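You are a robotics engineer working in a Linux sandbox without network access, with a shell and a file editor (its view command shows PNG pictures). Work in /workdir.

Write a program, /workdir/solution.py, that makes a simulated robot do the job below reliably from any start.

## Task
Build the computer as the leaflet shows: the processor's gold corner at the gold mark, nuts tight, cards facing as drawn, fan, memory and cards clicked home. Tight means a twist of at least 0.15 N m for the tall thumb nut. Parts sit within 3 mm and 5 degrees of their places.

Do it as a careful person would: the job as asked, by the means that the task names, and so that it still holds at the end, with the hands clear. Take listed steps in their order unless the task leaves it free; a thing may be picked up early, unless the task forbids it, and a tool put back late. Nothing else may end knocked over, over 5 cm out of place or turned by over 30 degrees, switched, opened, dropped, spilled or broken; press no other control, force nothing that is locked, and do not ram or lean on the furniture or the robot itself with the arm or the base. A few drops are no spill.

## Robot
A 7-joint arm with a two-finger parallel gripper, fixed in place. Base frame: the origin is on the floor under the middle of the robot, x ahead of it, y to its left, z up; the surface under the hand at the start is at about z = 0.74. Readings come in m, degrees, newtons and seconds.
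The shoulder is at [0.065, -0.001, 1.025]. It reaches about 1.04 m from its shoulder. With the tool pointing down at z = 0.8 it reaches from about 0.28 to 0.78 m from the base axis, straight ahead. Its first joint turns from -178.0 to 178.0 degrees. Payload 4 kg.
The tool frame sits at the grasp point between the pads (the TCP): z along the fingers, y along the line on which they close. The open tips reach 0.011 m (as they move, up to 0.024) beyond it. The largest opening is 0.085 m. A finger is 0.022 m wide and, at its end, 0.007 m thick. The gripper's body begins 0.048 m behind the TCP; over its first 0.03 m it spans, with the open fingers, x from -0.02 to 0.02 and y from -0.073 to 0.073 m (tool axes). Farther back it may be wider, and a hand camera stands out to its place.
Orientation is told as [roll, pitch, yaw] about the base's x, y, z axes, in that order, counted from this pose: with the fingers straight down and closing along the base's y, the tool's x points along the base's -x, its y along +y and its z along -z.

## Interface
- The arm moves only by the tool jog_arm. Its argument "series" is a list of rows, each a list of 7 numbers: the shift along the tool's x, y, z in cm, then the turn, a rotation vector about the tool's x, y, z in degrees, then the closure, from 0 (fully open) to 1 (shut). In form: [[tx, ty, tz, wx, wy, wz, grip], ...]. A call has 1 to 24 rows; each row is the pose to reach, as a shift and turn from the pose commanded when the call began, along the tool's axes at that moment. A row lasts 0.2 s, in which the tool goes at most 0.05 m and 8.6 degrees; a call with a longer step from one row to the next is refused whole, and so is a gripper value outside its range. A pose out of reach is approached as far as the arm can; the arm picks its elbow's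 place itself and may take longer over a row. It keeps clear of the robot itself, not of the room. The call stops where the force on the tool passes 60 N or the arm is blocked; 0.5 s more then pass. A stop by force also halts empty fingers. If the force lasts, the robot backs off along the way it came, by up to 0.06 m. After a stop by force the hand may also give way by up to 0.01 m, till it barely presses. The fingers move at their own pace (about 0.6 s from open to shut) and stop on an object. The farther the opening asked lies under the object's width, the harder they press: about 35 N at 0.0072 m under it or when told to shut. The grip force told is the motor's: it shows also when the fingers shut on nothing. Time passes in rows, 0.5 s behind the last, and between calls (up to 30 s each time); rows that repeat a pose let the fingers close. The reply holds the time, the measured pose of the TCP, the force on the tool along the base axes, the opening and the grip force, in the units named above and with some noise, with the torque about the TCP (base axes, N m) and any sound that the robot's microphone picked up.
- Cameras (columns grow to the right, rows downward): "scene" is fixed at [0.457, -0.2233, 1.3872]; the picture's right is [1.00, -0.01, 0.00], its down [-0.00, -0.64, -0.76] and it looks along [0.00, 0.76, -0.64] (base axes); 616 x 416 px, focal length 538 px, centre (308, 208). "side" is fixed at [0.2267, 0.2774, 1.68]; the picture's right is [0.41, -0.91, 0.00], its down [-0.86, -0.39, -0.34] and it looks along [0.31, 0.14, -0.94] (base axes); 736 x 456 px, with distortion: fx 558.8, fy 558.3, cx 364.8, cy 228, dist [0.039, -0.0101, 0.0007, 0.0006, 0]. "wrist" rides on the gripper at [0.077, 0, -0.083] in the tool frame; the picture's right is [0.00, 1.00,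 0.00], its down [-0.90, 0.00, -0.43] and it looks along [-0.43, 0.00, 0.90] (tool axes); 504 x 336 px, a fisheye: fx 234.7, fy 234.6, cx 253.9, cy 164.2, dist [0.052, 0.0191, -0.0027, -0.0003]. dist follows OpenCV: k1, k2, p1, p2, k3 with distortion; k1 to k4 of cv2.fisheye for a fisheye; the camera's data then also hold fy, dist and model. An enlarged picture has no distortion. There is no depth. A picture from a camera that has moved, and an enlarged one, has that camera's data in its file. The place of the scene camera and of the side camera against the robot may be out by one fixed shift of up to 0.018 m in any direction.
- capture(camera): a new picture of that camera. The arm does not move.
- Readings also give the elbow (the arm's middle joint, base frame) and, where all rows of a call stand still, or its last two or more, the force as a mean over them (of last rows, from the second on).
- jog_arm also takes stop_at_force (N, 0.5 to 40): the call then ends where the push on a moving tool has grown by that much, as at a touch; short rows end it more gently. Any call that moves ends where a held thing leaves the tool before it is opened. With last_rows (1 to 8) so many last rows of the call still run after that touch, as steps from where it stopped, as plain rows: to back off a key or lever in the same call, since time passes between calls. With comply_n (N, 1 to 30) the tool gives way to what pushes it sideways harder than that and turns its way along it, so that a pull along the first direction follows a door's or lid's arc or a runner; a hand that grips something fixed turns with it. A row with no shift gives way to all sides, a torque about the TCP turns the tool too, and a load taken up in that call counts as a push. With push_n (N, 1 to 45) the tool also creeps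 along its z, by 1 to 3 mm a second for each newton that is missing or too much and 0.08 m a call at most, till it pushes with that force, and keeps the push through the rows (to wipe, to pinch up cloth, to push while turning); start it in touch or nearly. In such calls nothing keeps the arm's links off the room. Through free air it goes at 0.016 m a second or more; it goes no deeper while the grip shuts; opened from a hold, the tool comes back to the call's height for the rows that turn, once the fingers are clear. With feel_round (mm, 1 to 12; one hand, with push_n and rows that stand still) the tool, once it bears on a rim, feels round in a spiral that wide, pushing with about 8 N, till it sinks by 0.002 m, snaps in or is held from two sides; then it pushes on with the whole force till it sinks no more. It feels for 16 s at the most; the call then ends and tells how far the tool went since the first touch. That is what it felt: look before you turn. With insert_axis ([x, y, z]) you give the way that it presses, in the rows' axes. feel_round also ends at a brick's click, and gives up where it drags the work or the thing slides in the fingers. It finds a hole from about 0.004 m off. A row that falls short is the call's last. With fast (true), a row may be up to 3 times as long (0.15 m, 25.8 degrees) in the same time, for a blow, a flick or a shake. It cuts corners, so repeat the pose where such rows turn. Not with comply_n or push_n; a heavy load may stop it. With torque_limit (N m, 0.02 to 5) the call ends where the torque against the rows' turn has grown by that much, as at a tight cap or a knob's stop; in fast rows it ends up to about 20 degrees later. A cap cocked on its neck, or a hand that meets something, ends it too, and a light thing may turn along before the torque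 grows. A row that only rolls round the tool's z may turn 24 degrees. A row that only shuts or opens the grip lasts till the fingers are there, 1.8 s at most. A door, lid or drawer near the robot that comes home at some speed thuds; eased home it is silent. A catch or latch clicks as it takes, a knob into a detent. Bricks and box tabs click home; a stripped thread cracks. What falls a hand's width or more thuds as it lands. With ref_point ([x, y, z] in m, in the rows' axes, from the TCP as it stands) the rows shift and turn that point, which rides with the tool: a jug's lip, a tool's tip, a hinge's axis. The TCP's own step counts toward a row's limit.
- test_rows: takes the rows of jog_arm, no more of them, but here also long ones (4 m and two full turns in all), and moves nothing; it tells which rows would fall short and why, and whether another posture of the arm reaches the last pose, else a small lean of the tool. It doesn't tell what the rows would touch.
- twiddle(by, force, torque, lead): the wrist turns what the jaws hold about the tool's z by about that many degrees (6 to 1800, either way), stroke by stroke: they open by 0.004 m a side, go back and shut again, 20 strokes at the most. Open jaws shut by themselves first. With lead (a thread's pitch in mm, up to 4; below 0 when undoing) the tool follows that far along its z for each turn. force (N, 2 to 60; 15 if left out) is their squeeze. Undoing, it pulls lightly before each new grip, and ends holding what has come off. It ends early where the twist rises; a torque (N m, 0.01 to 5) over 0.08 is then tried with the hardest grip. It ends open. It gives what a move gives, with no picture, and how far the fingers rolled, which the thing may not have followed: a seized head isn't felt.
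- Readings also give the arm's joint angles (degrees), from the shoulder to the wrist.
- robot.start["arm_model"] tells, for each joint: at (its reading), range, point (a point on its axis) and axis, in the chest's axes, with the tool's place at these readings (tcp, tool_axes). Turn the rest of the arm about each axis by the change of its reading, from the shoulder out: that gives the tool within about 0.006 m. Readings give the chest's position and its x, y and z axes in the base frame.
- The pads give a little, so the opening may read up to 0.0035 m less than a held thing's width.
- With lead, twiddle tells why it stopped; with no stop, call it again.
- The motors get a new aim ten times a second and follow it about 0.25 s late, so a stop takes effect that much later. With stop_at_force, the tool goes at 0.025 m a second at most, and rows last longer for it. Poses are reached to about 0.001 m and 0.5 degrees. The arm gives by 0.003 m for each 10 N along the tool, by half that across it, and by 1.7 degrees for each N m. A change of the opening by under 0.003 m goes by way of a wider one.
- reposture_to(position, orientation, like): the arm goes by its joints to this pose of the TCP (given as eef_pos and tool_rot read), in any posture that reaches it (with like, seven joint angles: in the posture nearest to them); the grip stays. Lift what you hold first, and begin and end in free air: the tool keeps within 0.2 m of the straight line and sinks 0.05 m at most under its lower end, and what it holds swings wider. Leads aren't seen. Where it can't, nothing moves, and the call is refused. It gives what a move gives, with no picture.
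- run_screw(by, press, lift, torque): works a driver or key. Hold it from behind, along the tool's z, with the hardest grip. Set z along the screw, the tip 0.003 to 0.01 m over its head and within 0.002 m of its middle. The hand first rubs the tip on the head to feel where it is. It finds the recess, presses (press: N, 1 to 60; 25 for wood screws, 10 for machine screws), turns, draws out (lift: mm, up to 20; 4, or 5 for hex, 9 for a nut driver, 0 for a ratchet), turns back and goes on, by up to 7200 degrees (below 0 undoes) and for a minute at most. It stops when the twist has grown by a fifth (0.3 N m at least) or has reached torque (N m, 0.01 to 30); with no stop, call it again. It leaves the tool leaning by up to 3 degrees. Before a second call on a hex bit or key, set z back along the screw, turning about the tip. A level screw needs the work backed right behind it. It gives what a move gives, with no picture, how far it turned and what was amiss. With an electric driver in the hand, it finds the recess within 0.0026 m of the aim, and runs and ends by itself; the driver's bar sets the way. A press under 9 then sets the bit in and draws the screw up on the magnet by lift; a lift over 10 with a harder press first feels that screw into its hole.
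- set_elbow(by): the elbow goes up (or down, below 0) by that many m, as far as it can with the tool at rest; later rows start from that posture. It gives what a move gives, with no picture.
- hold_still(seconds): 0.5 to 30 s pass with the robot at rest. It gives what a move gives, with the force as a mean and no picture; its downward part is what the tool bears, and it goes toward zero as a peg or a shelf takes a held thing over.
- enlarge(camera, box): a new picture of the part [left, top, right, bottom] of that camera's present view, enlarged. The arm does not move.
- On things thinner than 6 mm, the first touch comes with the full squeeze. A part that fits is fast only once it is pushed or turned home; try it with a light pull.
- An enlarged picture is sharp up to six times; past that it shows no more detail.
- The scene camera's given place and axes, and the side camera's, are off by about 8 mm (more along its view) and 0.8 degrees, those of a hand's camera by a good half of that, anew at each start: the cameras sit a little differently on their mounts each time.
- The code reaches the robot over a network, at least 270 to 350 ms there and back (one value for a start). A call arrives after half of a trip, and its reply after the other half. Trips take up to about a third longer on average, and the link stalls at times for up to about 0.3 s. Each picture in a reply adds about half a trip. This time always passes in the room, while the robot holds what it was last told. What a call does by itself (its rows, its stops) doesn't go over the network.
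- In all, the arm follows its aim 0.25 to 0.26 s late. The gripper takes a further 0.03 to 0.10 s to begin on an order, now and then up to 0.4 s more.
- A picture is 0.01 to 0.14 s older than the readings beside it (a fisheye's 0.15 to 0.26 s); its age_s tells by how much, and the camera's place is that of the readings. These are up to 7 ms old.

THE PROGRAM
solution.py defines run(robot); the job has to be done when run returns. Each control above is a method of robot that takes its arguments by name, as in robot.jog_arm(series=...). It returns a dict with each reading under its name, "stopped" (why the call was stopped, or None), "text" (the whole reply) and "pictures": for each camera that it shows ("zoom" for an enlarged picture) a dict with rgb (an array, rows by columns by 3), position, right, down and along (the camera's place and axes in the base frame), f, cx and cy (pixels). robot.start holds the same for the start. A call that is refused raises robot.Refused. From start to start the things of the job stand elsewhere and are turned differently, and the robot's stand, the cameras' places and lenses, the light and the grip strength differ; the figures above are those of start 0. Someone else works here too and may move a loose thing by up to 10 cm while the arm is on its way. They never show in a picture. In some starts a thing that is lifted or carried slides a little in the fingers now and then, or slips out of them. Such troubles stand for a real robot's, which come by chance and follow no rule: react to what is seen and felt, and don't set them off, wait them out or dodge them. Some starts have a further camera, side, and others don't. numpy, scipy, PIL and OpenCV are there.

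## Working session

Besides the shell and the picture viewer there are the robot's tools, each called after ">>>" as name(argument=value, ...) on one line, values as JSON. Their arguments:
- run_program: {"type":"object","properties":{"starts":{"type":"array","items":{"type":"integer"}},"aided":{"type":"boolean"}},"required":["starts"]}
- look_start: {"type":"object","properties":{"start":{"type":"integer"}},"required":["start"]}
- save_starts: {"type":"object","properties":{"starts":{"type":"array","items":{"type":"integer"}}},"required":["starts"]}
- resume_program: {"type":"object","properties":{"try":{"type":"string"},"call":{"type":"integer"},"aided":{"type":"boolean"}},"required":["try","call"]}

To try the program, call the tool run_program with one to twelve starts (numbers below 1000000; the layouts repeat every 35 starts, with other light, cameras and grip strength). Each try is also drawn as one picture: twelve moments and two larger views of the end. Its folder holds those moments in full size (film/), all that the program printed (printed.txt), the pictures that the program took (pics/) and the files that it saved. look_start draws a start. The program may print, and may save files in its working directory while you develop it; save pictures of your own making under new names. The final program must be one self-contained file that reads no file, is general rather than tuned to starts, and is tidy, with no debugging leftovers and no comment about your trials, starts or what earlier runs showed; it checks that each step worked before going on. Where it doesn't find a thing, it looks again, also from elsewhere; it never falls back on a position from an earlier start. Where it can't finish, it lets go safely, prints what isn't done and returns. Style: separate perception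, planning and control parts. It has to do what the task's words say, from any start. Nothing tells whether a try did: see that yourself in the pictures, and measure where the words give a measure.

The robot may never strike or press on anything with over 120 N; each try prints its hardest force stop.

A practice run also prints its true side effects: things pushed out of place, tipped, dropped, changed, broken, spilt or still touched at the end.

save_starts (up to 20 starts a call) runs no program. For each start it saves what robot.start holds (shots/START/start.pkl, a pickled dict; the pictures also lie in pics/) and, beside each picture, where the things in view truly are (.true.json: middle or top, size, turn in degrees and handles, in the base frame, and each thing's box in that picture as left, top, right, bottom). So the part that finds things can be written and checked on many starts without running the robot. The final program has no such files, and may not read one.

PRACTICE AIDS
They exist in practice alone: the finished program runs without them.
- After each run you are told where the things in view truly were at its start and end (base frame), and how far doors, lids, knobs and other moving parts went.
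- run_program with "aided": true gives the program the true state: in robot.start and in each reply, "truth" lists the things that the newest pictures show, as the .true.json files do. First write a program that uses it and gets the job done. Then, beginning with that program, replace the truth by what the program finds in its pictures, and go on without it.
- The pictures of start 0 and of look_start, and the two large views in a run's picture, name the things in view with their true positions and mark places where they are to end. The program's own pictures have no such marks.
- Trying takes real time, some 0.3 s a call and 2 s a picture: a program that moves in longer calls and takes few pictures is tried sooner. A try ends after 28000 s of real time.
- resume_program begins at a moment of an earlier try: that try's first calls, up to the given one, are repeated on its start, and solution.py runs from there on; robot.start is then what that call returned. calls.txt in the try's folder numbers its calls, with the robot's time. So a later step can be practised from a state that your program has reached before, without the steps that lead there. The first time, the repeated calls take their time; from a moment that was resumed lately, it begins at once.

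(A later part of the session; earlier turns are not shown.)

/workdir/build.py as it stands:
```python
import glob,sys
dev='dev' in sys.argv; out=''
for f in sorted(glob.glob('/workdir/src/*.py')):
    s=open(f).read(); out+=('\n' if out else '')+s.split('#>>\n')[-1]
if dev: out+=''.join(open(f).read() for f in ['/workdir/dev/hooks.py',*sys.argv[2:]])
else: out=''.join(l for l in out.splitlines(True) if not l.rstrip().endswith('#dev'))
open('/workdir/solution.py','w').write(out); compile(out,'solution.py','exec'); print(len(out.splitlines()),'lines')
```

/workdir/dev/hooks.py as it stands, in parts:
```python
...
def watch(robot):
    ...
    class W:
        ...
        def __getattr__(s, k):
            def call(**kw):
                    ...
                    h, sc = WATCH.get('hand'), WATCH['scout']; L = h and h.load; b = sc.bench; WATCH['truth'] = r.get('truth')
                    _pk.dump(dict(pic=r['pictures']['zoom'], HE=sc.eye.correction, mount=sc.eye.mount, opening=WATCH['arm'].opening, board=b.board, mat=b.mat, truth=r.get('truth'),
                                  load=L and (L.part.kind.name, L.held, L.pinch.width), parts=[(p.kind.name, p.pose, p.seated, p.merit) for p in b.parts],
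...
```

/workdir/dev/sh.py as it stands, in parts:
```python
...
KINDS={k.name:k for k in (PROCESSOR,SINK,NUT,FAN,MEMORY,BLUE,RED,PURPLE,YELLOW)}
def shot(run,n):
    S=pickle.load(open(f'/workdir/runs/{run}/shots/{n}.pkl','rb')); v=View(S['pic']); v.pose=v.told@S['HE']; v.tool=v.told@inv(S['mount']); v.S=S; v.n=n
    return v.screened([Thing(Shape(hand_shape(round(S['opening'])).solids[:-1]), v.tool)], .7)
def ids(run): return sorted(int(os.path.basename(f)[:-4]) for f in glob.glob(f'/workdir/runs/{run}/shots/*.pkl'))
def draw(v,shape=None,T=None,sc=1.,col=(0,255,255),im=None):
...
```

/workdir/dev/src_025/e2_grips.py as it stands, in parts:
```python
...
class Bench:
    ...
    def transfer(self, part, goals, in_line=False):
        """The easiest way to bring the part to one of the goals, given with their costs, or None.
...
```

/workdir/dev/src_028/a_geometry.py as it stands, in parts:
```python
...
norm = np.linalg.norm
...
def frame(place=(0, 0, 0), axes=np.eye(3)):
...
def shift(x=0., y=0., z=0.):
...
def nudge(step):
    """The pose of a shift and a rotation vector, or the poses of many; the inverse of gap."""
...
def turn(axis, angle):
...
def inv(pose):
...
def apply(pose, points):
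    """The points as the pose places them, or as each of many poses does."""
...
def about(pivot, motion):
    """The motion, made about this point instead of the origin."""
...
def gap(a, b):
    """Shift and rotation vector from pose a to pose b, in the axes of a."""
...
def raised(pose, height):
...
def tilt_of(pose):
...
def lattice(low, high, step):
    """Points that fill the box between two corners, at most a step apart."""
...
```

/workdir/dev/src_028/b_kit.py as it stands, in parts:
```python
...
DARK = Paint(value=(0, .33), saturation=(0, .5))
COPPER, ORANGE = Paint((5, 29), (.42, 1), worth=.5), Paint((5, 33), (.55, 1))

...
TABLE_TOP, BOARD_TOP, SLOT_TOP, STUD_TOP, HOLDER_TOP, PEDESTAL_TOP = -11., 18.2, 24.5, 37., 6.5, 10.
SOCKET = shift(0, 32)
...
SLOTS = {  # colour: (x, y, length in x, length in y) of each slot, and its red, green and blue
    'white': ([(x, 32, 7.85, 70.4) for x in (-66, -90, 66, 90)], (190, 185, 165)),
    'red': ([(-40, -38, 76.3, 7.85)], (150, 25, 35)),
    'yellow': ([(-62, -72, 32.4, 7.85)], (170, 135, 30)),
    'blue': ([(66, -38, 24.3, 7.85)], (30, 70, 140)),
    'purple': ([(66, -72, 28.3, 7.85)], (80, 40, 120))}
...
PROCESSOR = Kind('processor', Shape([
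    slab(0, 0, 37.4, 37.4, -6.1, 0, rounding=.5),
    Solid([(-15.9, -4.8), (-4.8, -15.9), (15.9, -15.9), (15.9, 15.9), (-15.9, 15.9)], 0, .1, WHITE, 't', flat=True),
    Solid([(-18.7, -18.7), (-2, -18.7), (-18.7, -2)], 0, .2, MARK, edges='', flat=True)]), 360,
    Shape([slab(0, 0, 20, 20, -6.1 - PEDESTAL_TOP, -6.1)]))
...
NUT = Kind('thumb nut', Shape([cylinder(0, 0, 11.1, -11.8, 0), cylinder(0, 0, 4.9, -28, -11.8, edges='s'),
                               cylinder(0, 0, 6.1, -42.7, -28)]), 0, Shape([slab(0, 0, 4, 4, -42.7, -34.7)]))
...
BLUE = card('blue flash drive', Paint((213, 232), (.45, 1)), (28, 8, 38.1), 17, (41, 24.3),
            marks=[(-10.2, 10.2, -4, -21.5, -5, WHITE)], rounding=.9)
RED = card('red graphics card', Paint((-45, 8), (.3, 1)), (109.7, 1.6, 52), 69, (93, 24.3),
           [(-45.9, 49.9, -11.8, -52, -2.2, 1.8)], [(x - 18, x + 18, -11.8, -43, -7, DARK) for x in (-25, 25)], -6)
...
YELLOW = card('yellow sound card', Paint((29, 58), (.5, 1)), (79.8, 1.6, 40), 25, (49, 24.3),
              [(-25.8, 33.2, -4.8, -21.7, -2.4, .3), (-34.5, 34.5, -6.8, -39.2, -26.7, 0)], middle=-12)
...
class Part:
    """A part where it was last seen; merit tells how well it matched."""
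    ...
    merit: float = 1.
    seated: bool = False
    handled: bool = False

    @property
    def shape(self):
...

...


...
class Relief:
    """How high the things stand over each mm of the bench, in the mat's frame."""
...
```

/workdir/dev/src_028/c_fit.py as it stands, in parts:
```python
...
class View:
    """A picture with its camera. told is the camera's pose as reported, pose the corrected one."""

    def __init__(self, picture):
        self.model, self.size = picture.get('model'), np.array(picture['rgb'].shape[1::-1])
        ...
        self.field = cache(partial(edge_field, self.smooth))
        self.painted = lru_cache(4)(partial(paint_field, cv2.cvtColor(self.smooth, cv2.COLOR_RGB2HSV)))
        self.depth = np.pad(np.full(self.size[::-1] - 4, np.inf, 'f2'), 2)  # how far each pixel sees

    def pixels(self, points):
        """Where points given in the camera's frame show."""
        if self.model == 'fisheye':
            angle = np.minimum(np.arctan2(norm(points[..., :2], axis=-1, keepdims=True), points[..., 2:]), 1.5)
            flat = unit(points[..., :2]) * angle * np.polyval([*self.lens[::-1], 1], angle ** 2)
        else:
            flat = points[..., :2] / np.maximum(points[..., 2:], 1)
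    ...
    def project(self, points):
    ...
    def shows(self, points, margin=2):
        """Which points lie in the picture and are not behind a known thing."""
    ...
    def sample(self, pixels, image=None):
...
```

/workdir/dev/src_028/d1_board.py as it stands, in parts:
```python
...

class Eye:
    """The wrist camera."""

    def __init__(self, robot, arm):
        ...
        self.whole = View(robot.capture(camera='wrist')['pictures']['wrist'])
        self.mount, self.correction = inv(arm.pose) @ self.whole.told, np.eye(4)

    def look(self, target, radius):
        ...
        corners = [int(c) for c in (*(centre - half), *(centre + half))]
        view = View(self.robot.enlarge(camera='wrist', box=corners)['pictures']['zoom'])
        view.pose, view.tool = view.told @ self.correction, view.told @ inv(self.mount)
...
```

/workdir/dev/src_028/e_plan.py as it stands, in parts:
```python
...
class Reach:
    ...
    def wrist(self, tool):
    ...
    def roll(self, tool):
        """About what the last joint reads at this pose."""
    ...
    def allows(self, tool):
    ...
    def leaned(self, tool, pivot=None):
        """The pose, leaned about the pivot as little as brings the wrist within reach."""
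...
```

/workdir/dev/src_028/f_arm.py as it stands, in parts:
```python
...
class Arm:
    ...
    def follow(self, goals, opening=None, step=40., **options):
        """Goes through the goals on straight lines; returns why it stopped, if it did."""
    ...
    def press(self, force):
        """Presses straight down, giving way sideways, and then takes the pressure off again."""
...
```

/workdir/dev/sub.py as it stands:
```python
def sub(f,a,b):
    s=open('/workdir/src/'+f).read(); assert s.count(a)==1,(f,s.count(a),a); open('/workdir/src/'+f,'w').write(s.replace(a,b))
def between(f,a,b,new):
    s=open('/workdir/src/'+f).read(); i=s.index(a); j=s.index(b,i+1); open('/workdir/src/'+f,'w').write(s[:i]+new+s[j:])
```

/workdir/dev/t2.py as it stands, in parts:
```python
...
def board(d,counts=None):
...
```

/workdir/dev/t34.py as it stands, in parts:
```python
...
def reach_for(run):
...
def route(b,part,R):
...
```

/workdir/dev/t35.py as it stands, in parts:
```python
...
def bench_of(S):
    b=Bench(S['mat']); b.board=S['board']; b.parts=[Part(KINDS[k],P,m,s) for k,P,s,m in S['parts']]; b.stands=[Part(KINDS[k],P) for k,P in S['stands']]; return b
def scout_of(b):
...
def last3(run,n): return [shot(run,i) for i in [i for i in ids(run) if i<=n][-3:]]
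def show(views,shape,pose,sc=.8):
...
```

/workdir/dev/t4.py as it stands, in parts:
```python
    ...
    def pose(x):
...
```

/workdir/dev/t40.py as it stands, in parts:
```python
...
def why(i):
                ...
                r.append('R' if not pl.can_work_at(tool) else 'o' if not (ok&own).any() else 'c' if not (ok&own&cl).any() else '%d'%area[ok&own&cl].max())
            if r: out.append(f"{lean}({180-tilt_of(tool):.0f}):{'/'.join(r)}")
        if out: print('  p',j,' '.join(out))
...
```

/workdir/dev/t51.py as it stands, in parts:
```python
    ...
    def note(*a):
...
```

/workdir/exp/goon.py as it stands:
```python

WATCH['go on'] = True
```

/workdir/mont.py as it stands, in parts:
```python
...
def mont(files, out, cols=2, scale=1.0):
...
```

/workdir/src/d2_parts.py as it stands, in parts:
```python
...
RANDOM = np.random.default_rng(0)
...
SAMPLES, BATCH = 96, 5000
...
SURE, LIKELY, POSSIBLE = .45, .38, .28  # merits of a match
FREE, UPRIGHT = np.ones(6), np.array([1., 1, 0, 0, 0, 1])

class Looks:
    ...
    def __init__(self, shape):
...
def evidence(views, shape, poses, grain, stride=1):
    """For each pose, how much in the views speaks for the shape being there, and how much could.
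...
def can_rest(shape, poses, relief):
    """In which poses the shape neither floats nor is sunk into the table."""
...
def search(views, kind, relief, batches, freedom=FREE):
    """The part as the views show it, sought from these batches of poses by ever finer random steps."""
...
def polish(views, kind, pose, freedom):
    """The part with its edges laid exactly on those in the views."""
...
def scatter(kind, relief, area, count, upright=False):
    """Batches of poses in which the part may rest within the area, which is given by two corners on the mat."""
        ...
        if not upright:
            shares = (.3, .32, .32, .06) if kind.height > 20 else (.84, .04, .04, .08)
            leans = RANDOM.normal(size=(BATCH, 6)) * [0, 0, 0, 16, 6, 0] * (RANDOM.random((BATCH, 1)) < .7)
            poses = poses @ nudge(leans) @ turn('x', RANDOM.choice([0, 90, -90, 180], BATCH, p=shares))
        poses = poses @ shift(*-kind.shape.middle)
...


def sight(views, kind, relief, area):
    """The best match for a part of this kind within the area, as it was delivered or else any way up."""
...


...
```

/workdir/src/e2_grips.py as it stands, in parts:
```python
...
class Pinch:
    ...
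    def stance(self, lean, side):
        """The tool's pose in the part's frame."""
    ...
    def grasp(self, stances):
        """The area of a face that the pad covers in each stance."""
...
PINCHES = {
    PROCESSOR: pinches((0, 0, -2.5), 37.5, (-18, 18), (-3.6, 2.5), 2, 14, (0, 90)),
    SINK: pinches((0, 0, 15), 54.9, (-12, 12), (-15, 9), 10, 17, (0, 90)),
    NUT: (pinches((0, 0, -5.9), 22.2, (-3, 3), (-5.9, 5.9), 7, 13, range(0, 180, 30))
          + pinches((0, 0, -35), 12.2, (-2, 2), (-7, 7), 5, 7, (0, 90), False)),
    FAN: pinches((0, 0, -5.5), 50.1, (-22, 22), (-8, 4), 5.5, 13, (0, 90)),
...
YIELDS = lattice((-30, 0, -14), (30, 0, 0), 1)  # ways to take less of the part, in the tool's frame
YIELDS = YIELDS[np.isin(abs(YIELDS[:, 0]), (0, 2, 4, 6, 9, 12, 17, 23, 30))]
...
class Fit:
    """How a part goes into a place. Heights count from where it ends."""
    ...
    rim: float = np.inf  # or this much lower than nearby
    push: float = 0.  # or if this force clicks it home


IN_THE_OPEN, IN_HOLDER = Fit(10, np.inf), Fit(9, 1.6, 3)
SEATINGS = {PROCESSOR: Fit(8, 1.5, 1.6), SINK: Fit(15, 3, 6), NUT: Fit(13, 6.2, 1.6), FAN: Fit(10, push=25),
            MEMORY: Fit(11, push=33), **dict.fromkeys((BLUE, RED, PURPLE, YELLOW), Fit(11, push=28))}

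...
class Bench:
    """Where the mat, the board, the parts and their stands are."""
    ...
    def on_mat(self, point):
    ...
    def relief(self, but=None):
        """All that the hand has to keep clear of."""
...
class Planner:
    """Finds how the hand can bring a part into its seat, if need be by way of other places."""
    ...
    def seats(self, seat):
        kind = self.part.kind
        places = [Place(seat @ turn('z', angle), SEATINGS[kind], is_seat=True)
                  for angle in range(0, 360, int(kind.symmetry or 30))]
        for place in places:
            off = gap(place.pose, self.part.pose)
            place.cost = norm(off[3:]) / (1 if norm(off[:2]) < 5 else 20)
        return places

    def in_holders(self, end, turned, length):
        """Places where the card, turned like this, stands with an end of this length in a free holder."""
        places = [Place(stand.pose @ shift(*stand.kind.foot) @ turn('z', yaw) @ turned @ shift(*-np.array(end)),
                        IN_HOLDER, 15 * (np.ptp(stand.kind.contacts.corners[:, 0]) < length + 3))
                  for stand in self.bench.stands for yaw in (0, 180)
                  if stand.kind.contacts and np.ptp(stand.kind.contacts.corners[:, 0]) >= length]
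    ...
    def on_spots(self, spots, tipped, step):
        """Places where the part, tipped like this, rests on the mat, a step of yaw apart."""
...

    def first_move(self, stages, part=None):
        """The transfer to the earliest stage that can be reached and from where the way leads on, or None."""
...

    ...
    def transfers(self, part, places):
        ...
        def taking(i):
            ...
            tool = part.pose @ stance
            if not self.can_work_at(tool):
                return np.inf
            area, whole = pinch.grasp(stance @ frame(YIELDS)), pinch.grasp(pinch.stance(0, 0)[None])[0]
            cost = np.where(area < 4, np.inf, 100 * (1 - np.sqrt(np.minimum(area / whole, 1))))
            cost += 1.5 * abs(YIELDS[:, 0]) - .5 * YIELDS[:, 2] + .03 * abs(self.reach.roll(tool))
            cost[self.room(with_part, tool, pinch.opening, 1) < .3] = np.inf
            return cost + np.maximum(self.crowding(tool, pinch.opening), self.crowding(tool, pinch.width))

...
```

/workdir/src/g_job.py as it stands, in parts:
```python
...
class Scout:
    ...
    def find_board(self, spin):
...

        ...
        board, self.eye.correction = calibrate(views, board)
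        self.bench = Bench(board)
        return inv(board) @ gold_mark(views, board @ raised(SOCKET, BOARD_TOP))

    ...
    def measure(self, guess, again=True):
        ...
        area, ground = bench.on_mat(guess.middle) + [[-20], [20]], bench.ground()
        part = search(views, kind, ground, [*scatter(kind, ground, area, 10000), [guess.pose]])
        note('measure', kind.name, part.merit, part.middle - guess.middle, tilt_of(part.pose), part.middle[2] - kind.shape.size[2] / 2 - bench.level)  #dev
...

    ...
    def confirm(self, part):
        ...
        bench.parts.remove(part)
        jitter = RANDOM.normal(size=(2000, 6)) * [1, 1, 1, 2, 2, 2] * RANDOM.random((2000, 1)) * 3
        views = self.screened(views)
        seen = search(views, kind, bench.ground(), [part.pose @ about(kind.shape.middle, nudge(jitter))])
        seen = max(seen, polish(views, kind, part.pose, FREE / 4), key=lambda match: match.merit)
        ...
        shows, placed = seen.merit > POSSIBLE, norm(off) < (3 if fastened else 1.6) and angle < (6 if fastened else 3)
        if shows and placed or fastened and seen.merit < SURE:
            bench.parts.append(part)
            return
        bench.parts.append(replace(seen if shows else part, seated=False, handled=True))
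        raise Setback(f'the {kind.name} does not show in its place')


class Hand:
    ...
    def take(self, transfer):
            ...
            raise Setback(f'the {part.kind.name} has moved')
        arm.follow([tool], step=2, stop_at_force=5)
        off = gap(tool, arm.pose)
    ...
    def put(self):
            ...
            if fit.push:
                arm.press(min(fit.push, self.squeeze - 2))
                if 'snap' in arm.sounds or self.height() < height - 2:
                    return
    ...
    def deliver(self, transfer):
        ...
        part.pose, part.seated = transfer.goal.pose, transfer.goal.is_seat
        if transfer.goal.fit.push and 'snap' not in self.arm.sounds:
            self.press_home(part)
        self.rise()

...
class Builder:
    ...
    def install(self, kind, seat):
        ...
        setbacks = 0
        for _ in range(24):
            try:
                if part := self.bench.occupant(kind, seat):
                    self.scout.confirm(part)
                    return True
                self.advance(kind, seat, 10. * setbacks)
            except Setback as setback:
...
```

View /workdir/v/a.png

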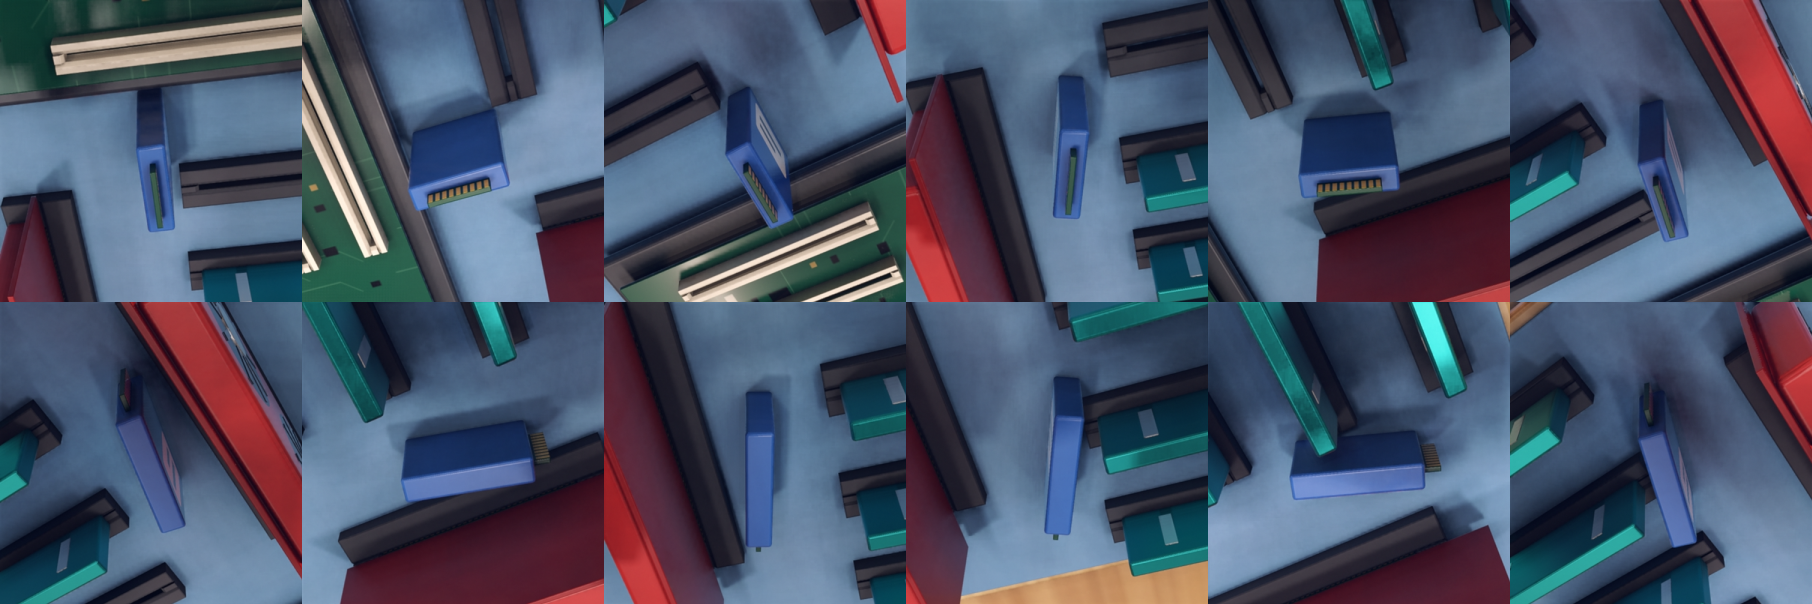

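```bash
cd /workdir; cut -c1-200 runs/030_start174/log.txt | grep -v "ease\|survey" | head -50
```

```text
[16 26s] calibrated [511.1 356.5 751.1   0.   -0.  -46.2] [-2.6  6.2  3.5  0.2  0.3  0.1] 0.95
[46 89s] == red graphics card
[52 132s] measure red graphics card 0.82 [-0.  -0.1  0.1] 0.18 1.56
[52 132s]   true off [0.1 0.2 1.1] tilt 0.00 0
[52 132s] plan 0 lean 0.00 0.00 to [-34. -38.] 0.00 area 472.50
[55 139s] hover [-0. -0. -0.] 0.96 0.88
[57 145s] grip [ 0.2  0.2 -0.3 -0.  -0.  -0.1] [ 0.3  0.1 -0.4  0.   0.1 -0.1] 13.10 23.10 [ 0.3 -0.1  0.1]
[58 147s] PRACTICE DROP red graphics card
[60 150s] SETBACK practice drop
[68 168s] seek red graphics card [195.7 -56.2] 0.87 90.56
[74 182s] measure red graphics card 0.90 [-0.1  0.1  0.2] 90.54 -15.58
[74 182s]   true off [0.1 0.5 1. ] tilt 90.54 90
[80 199s] spots [array([-199.4,   35.3]), array([-199.4,   79. ])]
[80 199s] shove [126.4 -56.1] [170.4 -56.1]
[86 225s] SETBACK the fingers have no room at the red graphics card
[93 238s] board [ 0.3 -0.1 -0. ] 0.99
[99 250s] measure red graphics card 0.79 [-3.1  2.5 -1.2] 93.51 -16.81
[99 250s]   true off [-0.2 -0.   0.8] tilt 93.51 93
[99 250s] plan 1 lean 39.43 55.00 to [216.1 -23.2] 90.00 area 60.00
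[103 265s] hover [-0.1  0.   0.3] 0.91 0.88
[105 272s] grip [-0.8  0.5  1.4  0.1 -0.  -0.2] [-0.6  0.7  1.  -0.   0.4 -0. ] 56.80 22.90 [ 0.1 -0.3 -0.2]
[111 290s] tap [0 0] [ 0.1  0.5 -0.6 -0.3  0.1  0.1] [-0.3 -1.6  0.1]
[120 309s] measure red graphics card 0.20 [ 14.9  -6.9 -19.7] 37.34 8.11
[126 321s] seek red graphics card [203.9 -14. ] 0.20 40.00
[132 334s] measure red graphics card 0.20 [-0.8  0.4  7.9] 43.14 25.75
[132 334s] seek red graphics card [ 79.3 -17.7] 0.05 105.87
[168 406s] seek red graphics card [183.3 -15.8] 0.07 0.00
[210 501s] seek red graphics card [166.7 -14.6] 0.20 8.47
[216 527s] measure red graphics card 0.24 [ 32.5 -28.9  33.7] 31.60 34.90
[216 527s] seek red graphics card [175.8 -17.1] 0.15 0.00
[222 551s] measure red graphics card 0.14 [ 26.1 -16.3  12.6] 28.85 20.61
[222 551s] seek red graphics card [189.7 -24. ] 0.26 155.43
[228 576s] measure red graphics card 0.23 [ 13.2   2.6 -17.1] 40.53 8.68
[228 576s] SETBACK the red graphics card is nowhere to be seen
[266 652s] seek red graphics card [183.2 -16.9] 0.05 0.00
[308 746s] seek red graphics card [162.1 -14.1] 0.18 171.88
[314 769s] measure red graphics card 0.12 [ 3.4 -2.8 22.6] 36.26 26.53
[314 769s] seek red graphics card [171.  -15.2] 0.25 171.55
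[320 790s] measure red graphics card 0.12 [ 23.8 -20.1 -16.8] 15.02 5.39
[320 790s] seek red graphics card [176.8 -21.6] 0.12 0.00
[320 790s] SETBACK the red graphics card is nowhere to be seen
[327 815s] board [-0.2 -0.  -0. ] 0.99
[363 884s] seek red graphics card [183.7 -16.1] 0.07 0.00
[405 978s] seek red graphics card [165.7 -14.7] 0.23 10.06
[411 1003s] measure red graphics card 0.12 [ 4.  -2.6 23.4] 30.14 24.20
[411 1003s] seek red graphics card [170.3 -15.9] 0.23 7.11
[417 1026s] measure red graphics card 0.18 [ 29.4 -23.8  13.1] 17.92 24.84
[417 1026s] seek red graphics card [177.7 -19. ] 0.13 0.00
[417 1026s] SETBACK the red graphics card is nowhere to be seen
[455 1113s] seek red graphics card [183.2 -16.4] 0.07 0.00
```

```bash
cd /workdir/dev; cat > t56.py <<'E'
from t35 import *
vs=last3('030_start174',120); b=bench_of(vs[0].S)
print([(p.kind.name,b.on_mat(p.middle),p.merit) for p in b.parts if p.kind is RED], [t for t in vs[0].S['truth'] if 'red' in t['name']])
st=[s for s in b.stands if s.kind is RED][0]; print(b.on_mat(st.middle))
S=shot('030_start174',[i for i in ids('030_start174') if i<=105][-1]).S
ims=[draw(v,sc=.8) for v in vs]+[draw(v,sc=.8) for v in last3('030_start174',216)]
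mont(ims,'/workdir/v/a.png',3,1)
E
python t56.py
```

```text
[] [{'name': 'red graphics card', 'centre': [0.633, 0.214, 0.805], 'size': [0.11, 0.013, 0.057], 'yaw': 44.0, 'tilt': 90, 'foot_top_z': [0.75, 0.86]}]
[196.1 -28.7]
```

View /workdir/v/a.png

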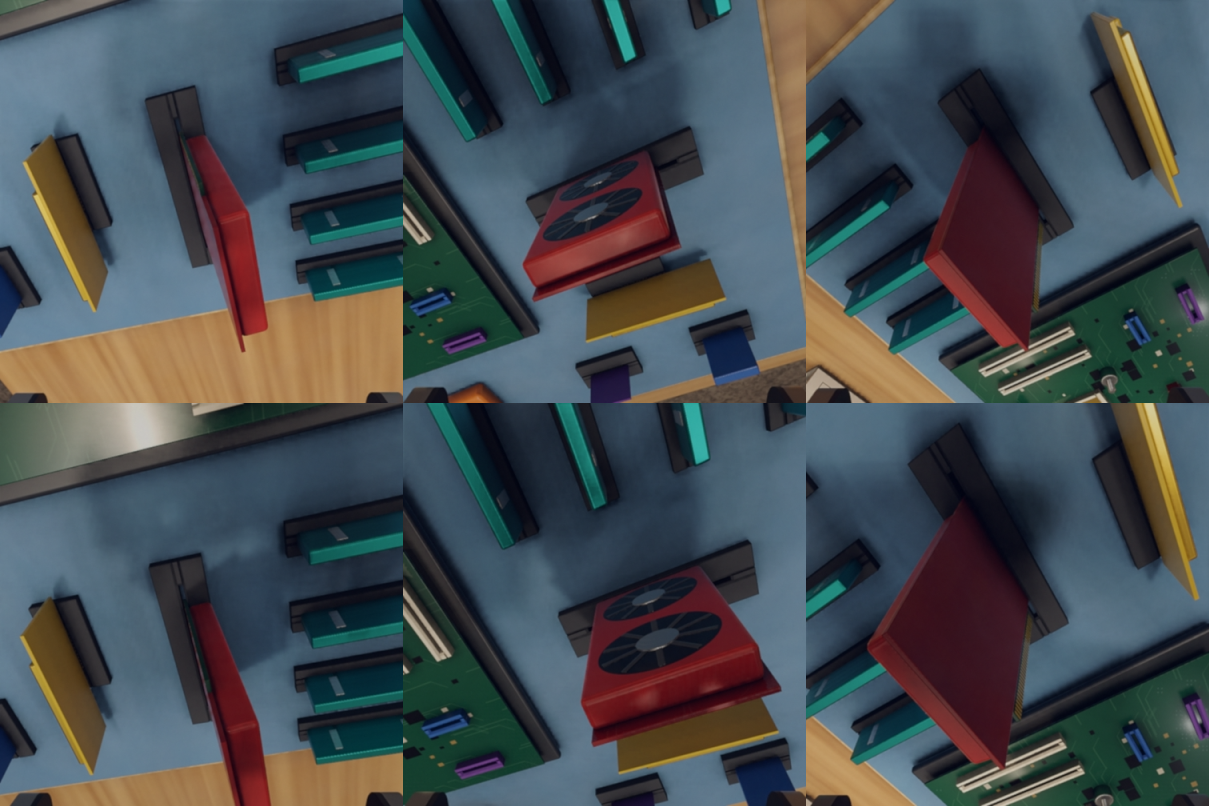

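```bash
cd /workdir/dev; cat > t56.py <<'E'
from t35 import *
vs=last3('030_start174',120); b=bench_of(vs[0].S)
st=[s for s in b.stands if s.kind is RED][0]
pl=Planner(None,b,Part(RED,st.pose))
vs=scout_of(b).screened(vs)
half,height=RED.shape.size[0]/2,47
best=None
for side in (-1,1):
  for p in pl.in_holders((side*half,0,-height/2),turn('y',90*side),height):
    P=p.pose; e=evidence(vs,RED.shape,P[None],3.5); q=polish(vs,RED,P,FREE)
    print(side,b.on_mat(P[:3,3]),apply(P,RED.shape.middle),e,can_rest(RED.shape,P[None],b.ground()),q.merit)
    if norm(b.on_mat(P[:3,3])-[216.1,-23.2])<12: best=P
P=best
mont(show(vs,RED.shape,P),'/workdir/v/a.png',3,1)
ground=b.ground()
r=search(vs,RED,ground,[[P]]); print(r.merit,r.middle,tilt_of(r.pose))
E
python t56.py
```

```text
-1 [166.6 -23.2] [625.4 195.9 807.4] (array([-427.1]), array([2240.3])) [ True] -0.20206295992054843
-1 [213.6 -23.2] [626.5 210.7 807.4] (array([-48.6]), array([1883.4])) [ True] -0.08354292977111367
1 [213.6 -23.2] [618.5 203.1 807.4] (array([-294.7]), array([2034.])) [ True] -0.15867506814261384
1 [166.6 -23.2] [633.4 203.5 807.4] (array([14.2]), array([1816.2])) [ True] -0.02743115726210282
0.7152935453016315 [632.6 214.3 804.7] 89.89767647689162
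```

```bash
cd /workdir/dev; cat >> t56.py <<'E'
raw=last3('030_start174',120)
ims=[draw(v,RED.shape,r.pose,1.,im=draw(v,RED.stand,st.pose,1.,(0,255,0))) for v in raw]
mont(ims,'/workdir/v/a.png',3,1)
E
python t56.py | tail -1
```

```text
0.7152935453016315 [632.6 214.3 804.7] 89.89767647689162
```

View /workdir/v/a.png

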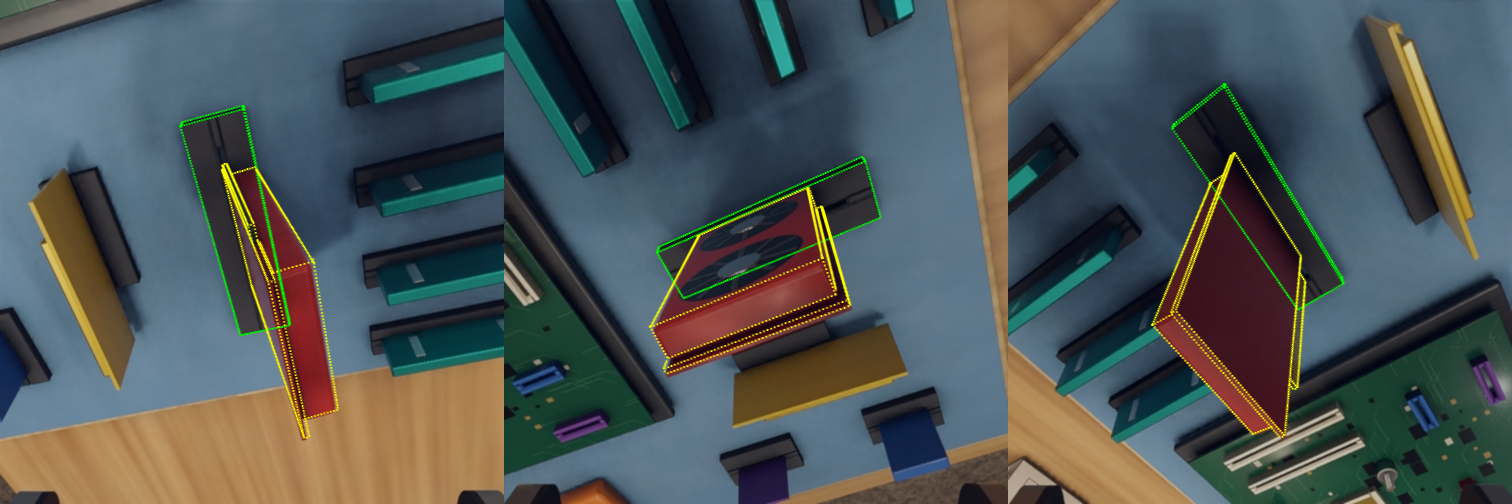

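```bash
cd /workdir/dev; cat >> t56.py <<'E'
np.set_printoptions(precision=2)
print(inv(b.mat)@r.pose); print(inv(b.mat)@st.pose); print(b.on_mat(r.middle), RED.shape.middle, gap(b.mat,b.board))
for side in (-1,1):
  for p in pl.in_holders((side*half,0,-26),turn('y',90*side),52): print(gap(p.pose,r.pose))
E
python t56.py | tail -13
```

```text
[[ -0.     0.     1.   215.23]
 [  0.14  -0.99   0.   -16.18]
 [  0.99   0.14   0.    54.48]
 [  0.     0.     0.     1.  ]]
[[  1.    -0.     0.   196.06]
 [  0.     1.     0.   -23.23]
 [ -0.    -0.     1.    58.5 ]
 [  0.     0.     0.     1.  ]]
[186.73 -10.77] [  0.   -5.5 -28.5] [ 0.26 -0.11  0.    0.    0.   -0.02]
[  -1.87    7.04  -51.18 -179.52  -12.86   -0.16]
[-1.87 -7.04 -0.82  0.02  0.1  -8.19]
[  1.87   7.04  -0.82  -0.16   0.04 171.81]
[   1.87   -7.04  -51.18   12.85 -179.44    0.04]
```

```bash
cd /workdir/dev; cp -r ../src src_030; cat > e1.py <<'E'
from sub import *
# white balance
sub('c_fit.py',"""        self.painted = lru_cache(4)(partial(paint_field, cv2.cvtColor(self.smooth, cv2.COLOR_RGB2HSV)))
        self.depth = np.pad(np.full(self.size[::-1] - 4, np.inf, 'f2'), 2)  # how far each pixel sees
""","""        self.depth = np.pad(np.full(self.size[::-1] - 4, np.inf, 'f2'), 2)  # how far each pixel sees
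        self.balance(gains)

    def balance(self, gains):
        \"\"\"Judges paints after these gains on red, green and blue have taken out the colour cast.\"\"\"
        colours = cv2.cvtColor(cv2.transform(self.smooth, np.diag(gains)), cv2.COLOR_RGB2HSV)
        self.painted = lru_cache(4)(partial(paint_field, colours))
""")
sub('c_fit.py',"def __init__(self, picture):","def __init__(self, picture, gains=(1., 1., 1.)):")
sub('d1_board.py',"""class Eye:""",'''def white_balance(views, board):
    """The gains on red, green and blue that make the memory slots show in their own ivory."""
    rims = apply(board, np.concatenate([lattice((x + side, y - 30, SLOT_TOP), (x + side, y + 30, SLOT_TOP), 4)
                                        for x, y, _, _ in SLOTS['white'][0] for side in (-2.8, 2.8)]))
    colours = 1 + np.concatenate([view.sample(view.project(rims)[None])[0, view.shows(rims)] for view in views])
    return np.clip(IVORY / np.median(colours / colours[:, 1:2], 0), .75, 1.3)


class Eye:''')
sub('d1_board.py',"self.mount, self.correction = inv(arm.pose) @ self.whole.told, np.eye(4)","self.mount, self.correction, self.gains = inv(arm.pose) @ self.whole.told, np.eye(4), np.ones(3)")
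sub('d1_board.py',"['pictures']['zoom'])","['pictures']['zoom'], self.gains)")
sub('b_kit.py',"COPPER, ORANGE =","IVORY = np.array([1.04, 1, .92])\nCOPPER, ORANGE =")
sub('g_job.py',"""        self.bench = Bench(board)
        return""","""        self.bench, self.eye.gains = Bench(board), white_balance(views, board)
        note('gains', self.eye.gains * 100)  #dev
        for view in views:
            view.balance(self.eye.gains)
        return""")
# on-end poses and jitter
sub('d2_parts.py',"""            shares = (.3, .32, .32, .06) if kind.height > 20 else (.84, .04, .04, .08)
""","""            shares = (.26, .06, .29, .29, .05, .05) if kind.height > 20 else (.84, .08, .02, .02, .02, .02)
""")
sub('d2_parts.py',"turn('x', RANDOM.choice([0, 90, -90, 180], BATCH, p=shares))","RANDOM.choice(FACE_DOWN, BATCH, p=shares)")
sub('d2_parts.py',"FREE, UPRIGHT =","FACE_DOWN = np.r_[turn('x', (0, 180, 90, -90)), turn('y', (90, -90))]\nFREE, UPRIGHT =")
sub('d2_parts.py',"def sight(",'''def jitter(part, size):
    """A batch of poses up to about this far from the part's."""
    steps = RANDOM.normal(size=(2000, 6)) * [1, 1, 1, 2, 2, 2] * RANDOM.random((2000, 1)) * size
    return part.pose @ about(part.shape.middle, nudge(steps))


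def sight(''')
sub('g_job.py',"[*scatter(kind, ground, area, 10000), [guess.pose]]","[*scatter(kind, ground, area, 10000), jitter(guess, 6), [guess.pose]]")
sub('g_job.py',"""        jitter = RANDOM.normal(size=(2000, 6)) * [1, 1, 1, 2, 2, 2] * RANDOM.random((2000, 1)) * 3
""","")
sub('g_job.py',"[part.pose @ about(kind.shape.middle, nudge(jitter))]","[jitter(part, 3)]")
# leniency only for what was felt to be fast
sub('b_kit.py',"""    seated: bool = False
""","""    seated: bool = False
    fast: bool = False  # it was heard to click or felt to be tight
""")
sub('g_job.py',"if shows and placed or fastened and seen.merit < SURE:","if shows and placed or part.fast and seen.merit < SURE:")
sub('g_job.py',"seated=False, handled=True))","seated=False, fast=False, handled=True))")
# finger tips for memory only
sub('e2_grips.py',"""    push: float = 0.  # or if this force clicks it home
""","""    push: float = 0.  # or if this force clicks it home
    stiff: bool = False  # that may take more than the grip passes on, and the part bears a push on its top
""")
sub('e2_grips.py',"Fit(11, push=33)","Fit(11, push=33, stiff=True)")
sub('g_job.py',"""                arm.press(min(fit.push, self.squeeze - 2))
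                if 'snap' in arm.sounds or self.height() < height - 2:""","""                arm.press(min(fit.push, self.squeeze - 2) if fit.stiff else fit.push)
                if 'snap' in arm.sounds or fit.stiff and self.height() < height - 2:""")
sub('g_job.py',"""        if transfer.goal.fit.push and 'snap' not in self.arm.sounds:
            self.press_home(part)
""","""        if transfer.goal.fit.stiff and 'snap' not in self.arm.sounds:
            self.press_home(part)
        part.fast = part.seated and (part.kind is NUT or 'snap' in self.arm.sounds)
""")
# into the open as it lies
between('e2_grips.py',"        kind = self.part.kind\n        if not kind.contacts:","    def first_move",'''        kind = self.part.kind
        as_it_lies = self.on_spots(spots, frame(axes=self.part.pose[:3, :3]), 30)
        if not kind.contacts:
            on_side = turn('y', 80 if kind is NUT else 90)
            return [self.seats(seat), self.on_spots(spots, np.eye(4), 30), self.on_spots(spots, on_side, 45), as_it_lies]
        half, height = kind.shape.size[0] / 2, kind.height - 5
        on_end = [place for side in (-1, 1) if kind in (RED, YELLOW)
                  for place in self.in_holders((side * half, 0, -height / 2), turn('y', 90 * side), height)]
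        flat = [place for tilt in (90, -90) for place in self.on_spots(spots, turn('x', tilt), 45)]
        return [self.seats(seat), self.in_holders(kind.foot, np.eye(4), np.ptp(kind.contacts.corners[:, 0])),
                on_end, flat, as_it_lies]

''')
E
python e1.py; grep -n "Part(" ../src/*.py t3[05].py t51.py | cut -c1-170
sed -i 's/Part(KINDS\[k\],P,m,s)/Part(KINDS[k],P,m,s)/' t35.py
python - <<'E'
s=open('/workdir/dev/hooks.py').read()
s=s.replace("HE=sc.eye.correction,","HE=sc.eye.correction, gains=sc.eye.gains,"); open('/workdir/dev/hooks.py','w').write(s)
s=open('/workdir/dev/sh.py').read()
s=s.replace("v=View(S['pic']);","v=View(S['pic'],S.get('gains',GAINS.get(run,(1.,1.,1.))));").replace("def shot(","GAINS={'030_start180':(.86,1.,1.08)}\ndef shot("); open('/workdir/dev/sh.py','w').write(s)
E
cat > t57.py <<'E'
from t34 import *
from t35 import *
def remeasure(run,n,kind,guess):
    vs=last3(run,n); b=bench_of(vs[0].S); b.parts=[p for p in b.parts if not(p.kind is kind and norm(p.middle-guess(b).middle)<10)] ; g=guess(b); s=scout_of(b); s.views=lambda *a:vs
    return b,s.measure(g,False)
g_job.check=lambda p:None
def g174(b):
    st=[s for s in b.stands if s.kind is RED][0]; pl=Planner(None,b,Part(RED,st.pose))
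    return Part(RED,pl.in_holders((-54.85,0,-26),turn('y',-90),52)[1].pose)
b,p=remeasure('030_start174',120,RED,g174); print(p and (p.merit,p.middle))
if p: b.parts.append(p); print(route(b,p,reach_for('030_start174')))
b,p=remeasure('030_start180',100,PROCESSOR,lambda b:Part(PROCESSOR,b.board@raised(SOCKET,26.5))); print(p and (p.merit,p.middle,tilt_of(p.pose)))
for n in (189,215,240,265,315,354):
    T=[t for t in shot('030_start181',n-1 if n-1 in ids('030_start181') else n).S['truth'] if 'blue' in t['name']][0]
    b,p=remeasure('030_start181',n,BLUE,lambda b:Part(BLUE,shift(*1000*np.array(T['centre']))@shift(*-BLUE.shape.middle)))
    b.parts.append(p); print(n,p.merit,route(b,p,reach_for('030_start181')))
E
python t57.py
```

```text
../src/d2_parts.py:141:    return Part(kind, pose, float(total[0] / max(most[0], 40)))
t30.py:7:    parts=[Part(KINDS[k],P) for k,P,s,h in v.S['parts'] if k in KINDS]
t35.py:3:    b=Bench(S['mat']); b.board=S['board']; b.parts=[Part(KINDS[k],P,m,s) for k,P,s,m in S['parts']]; b.stands=[Part(KINDS[k],P) for k,P in S['stands']]; return b
(0.733015419099472, array([632.7, 214.2, 805.9]))
red  t90 | p1 17>25 a59 216,-23 t90 | p0 35>55 a132 184,-23 t0 | p0 0>0 a472 seat 3.3s
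(0.8768829410364773, array([436.9, 499.5, 774.6]), np.float64(0.38323670130595977))
189 0.6216280896330119 blue t180 | p0 0>0 a403 -249,-145 t180 | p1 50>40 a18 -249,-80 t90 | p1 35>55 a27 145,65 t0 | p0 0>0 a442 seat 36.4s
215 0.6681935659768965 blue t180 | p1 5>5 a208 -205,-145 t180 | p1 30>60 a17 -234,-87 t90 | p1 40>50 a23 145,65 t0 | p0 0>0 a442 seat 23.2s
240 0.6486876841511459 blue t90 NONE 23.0s
265 0.7454374006825796 blue t90 NONE 23.2s
315 0.7178838781313929 blue t90 | p0 0>0 a204 -201,-166 t90 | p0 30>60 a140 220,-150 t0 | p0 0>0 a442 seat 14.4s
354 0.6978391926557302 blue t90 | p0 1>1 a165 -201,-166 t90 | p0 30>60 a140 220,-150 t0 | p0 0>0 a442 seat 12.9s
```

```bash
cd /workdir/dev; cat > t58.py <<'E'
exec(open('t57.py').read().split("b,p=remeasure('030_start174'")[0])
b,part=remeasure('030_start174',120,RED,g174); b.parts.append(part); R=reach_for('030_start174'); k=RED; P=part.pose
pl=Planner(R,b,part); wp=Relief(b.mat,[part],pl.relief.heights)
for j,pinch in enumerate(PINCHES[k]):
    out=[]
    for lean in range(-180,180,5):
        r=[]
        for side in (0,180):
            st=pinch.stance(lean,side); tool=P@st
            if pl.strain(tool)==np.inf: continue
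            area=pinch.grasp(st@frame(YIELDS)); ok=area>=4
            own=pl.room(wp,tool,pinch.opening,1)>=.3; cl=pl.crowding(tool,pinch.opening)<np.inf
            r.append('R' if not pl.can_work_at(tool) else 'o' if not (ok&own).any() else 'c' if not (ok&own&cl).any() else '%d'%area[ok&own&cl].max())
        if r: out.append(f"{lean}({180-tilt_of(tool):.0f}):{'/'.join(r)}")
    if out: print('  p',j,' '.join(out))
st=pl.stages(b.board@card_seats(RED,'red')[0][1],[])
for i,s in enumerate(st): print(i,len(s),[(PINCHES[k].index(t.pinch),int(180-tilt_of(P@inv(t.held))),int(180-tilt_of(t.goal.pose@inv(t.held)))) for t in pl.transfers(part,s)])
E
python t58.py
```

```text
  p 0 15(75):R/R 20(70):R/R 25(65):R/R 30(60):R/R 35(55):R/R 40(50):R/R 45(45):R/R 50(41):R/R 55(36):R/R 60(31):R/R 65(26):o/o 70(21):o/o 75(17):o/o 80(13):o/o 85(9):o/o 90(8):o/o 95(9):o/o 100(12):o/o 105(17):o/o 110(21):o/o 115(26):o/o 120(31):o/o 125(36):o/o 130(41):o/o 135(45):o/o 140(50):o/o 145(55):o/o 150(60):o/o 155(65):o/o 160(70):o/o 165(75):o/o
  p 1 25(73):R/R 30(68):R/R 35(63):R/R 40(58):R/R 45(53):R/R 50(48):R/R 55(43):R/R 60(38):R/R 65(33):R/R 70(28):R/R 75(23):R/R 80(18):o/R 85(13):o/R 90(8):o/R 95(3):o/R 100(2):o/R 105(7):o/R 110(12):34/R 115(17):59/R 120(22):75/R 125(27):91/91 130(32):82/82 135(37):75/75 140(42):69/69 145(47):65/65 150(52):61/61 155(57):59/56 160(62):56/o 165(67):55/o 170(72):54/o
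0 1 []
1 2 []
2 4 [(1, 17, 25)]
3 0 []
4 0 []
```

```bash
cd /workdir/dev; cat > e2.py <<'E'
from sub import *
sub('e2_grips.py',"""            if not self.can_work_at(tool):
                return np.inf
            area,""","""            if not self.can_work_at(tool, slack=2 * (part is self.part)):
                return np.inf
            area,""")
sub('e2_grips.py',"""            cost += 1.5 * abs(YIELDS[:, 0]) - .5 * YIELDS[:, 2] + .03 * abs(self.reach.roll(tool))
""","""            cost += 1.5 * abs(YIELDS[:, 0]) - .5 * YIELDS[:, 2] + .03 * abs(self.reach.roll(tool))
            cost += 0 if self.can_work_at(tool) else 40
""")
sub('g_job.py',"arm.follow([tool], step=2, stop_at_force=5)","arm.follow([arm.reach.leaned(tool)], step=2, stop_at_force=5)")
sub('g_job.py',"for _ in range(24):\n            try:\n                if part","for attempt in range(24):\n            try:\n                if part")
sub('g_job.py',"10. * setbacks)","10. * (setbacks + attempt // 5))")
E
python e2.py; cat > t58.py <<'E'
exec(open('t57.py').read().split("b,p=remeasure('030_start174'")[0])
b,part=remeasure('030_start174',120,RED,g174); b.parts.append(part); print(route(b,part,reach_for('030_start174')))
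E
python t58.py; time python t42.py | tail -12 | cut -c1-220
```

```text
red  t90 | p1 17>25 a59 216,-23 t90 | p0 35>55 a132 184,-23 t0 | p0 0>0 a472 seat 4.1s
23 fan t0 | p1 0>0 a156 seat 0.2s ;; memo t0 | p0 10>10 a334 seat 0.2s
24 thum t180 | p6 60>40 a32 -206,-153 t80 | p0 25>55 a89 -251,-146 t0 | p4 0>0 a85 seat 7.3s ;; fan t0 | p1 0>0 a156 seat 0.2s
25 fan t0 | p1 0>0 a156 seat 0.2s
26 thum t81 | p0 21>60 a90 -206,-103 t0 | p1 0>0 a85 seat 2.1s ;; fan t0 | p1 0>0 a156 seat 0.2s
27 thum t0 | p1 10>10 a84 -147,-161 t0 | p1 0>0 a85 seat 0.7s ;; fan t0 | p1 0>0 a156 seat 0.2s
28 fan t0 | p1 0>0 a156 seat 0.2s
29 thum t180 | p6 40>60 a28 -236,-15 t80 | p0 35>45 a87 -251,-30 t0 | p1 0>0 a85 seat 7.2s ;; fan t0 | p1 0>0 a156 seat 0.2s
30 fan t0 | p1 0>0 a156 seat 0.2s
31 fan t0 | p1 0>0 a156 seat 0.2s
32 fan t0 | p1 0>0 a156 seat 0.2s
33 thum t0 | p4 10>10 a84 -147,-161 t0 | p4 0>0 a85 seat 0.9s ;; thum t0 | p4 10>10 a84 -147,-161 t0 | p4 0>0 a85 seat 0.8s ;; fan t0 | p1 0>0 a156 seat 0.2s
34 fan t0 | p1 0>0 a156 seat 0.2s
real	1m21.712s
user	2m29.768s
sys	0m3.982s
```

```bash
cd /workdir/dev; cat > t58.py <<'E'
exec(open('t57.py').read().split("b,p=remeasure('030_start174'")[0])
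b,part=remeasure('030_start174',120,RED,g174); b.parts.append(part); R=reach_for('030_start174')
pl=Planner(R,b,part); tr=pl.first_move(pl.stages(b.board@card_seats(RED,'red')[0][1],[]))
for P in (part.pose,tr.goal.pose):
  print(inv(b.mat)@P)
  for lean in (30,40,50,60):
    for side in (0,180):
        t=P@PINCHES[RED][0].stance(lean,side); print(lean,side,int(180-tilt_of(t)),int(norm(R.wrist(t))),int(R.span),int(R.roll(t)),R.allows(t))
E
python t58.py
```

```text
[[  0.   -0.    1.  215.3]
 [  0.1  -1.   -0.  -16.3]
 [  1.    0.1  -0.   55.6]
 [  0.    0.    0.    1. ]]
30 0 60 790 721 -51 False
30 180 60 790 721 128 False
40 0 50 771 721 -53 False
40 180 50 771 721 126 False
50 0 40 750 721 -54 False
50 180 40 750 721 125 False
60 0 30 728 721 -57 False
60 180 30 728 721 122 False
[[  0.    0.    1.  216.1]
 [  0.   -1.    0.  -23.2]
 [  1.    0.   -0.   56.3]
 [  0.    0.    0.    1. ]]
30 0 59 771 721 -46 False
30 180 59 771 721 133 False
40 0 49 747 721 -47 False
40 180 49 747 721 132 False
50 0 39 721 721 -50 False
50 180 39 721 721 129 False
60 0 29 695 721 -53 True
60 180 29 695 721 126 True
```

```bash
cd /workdir/dev; python t42.py | grep -c NONE; cd ..; python build.py dev exp/goon.py
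```

```text
0
1880 lines
```

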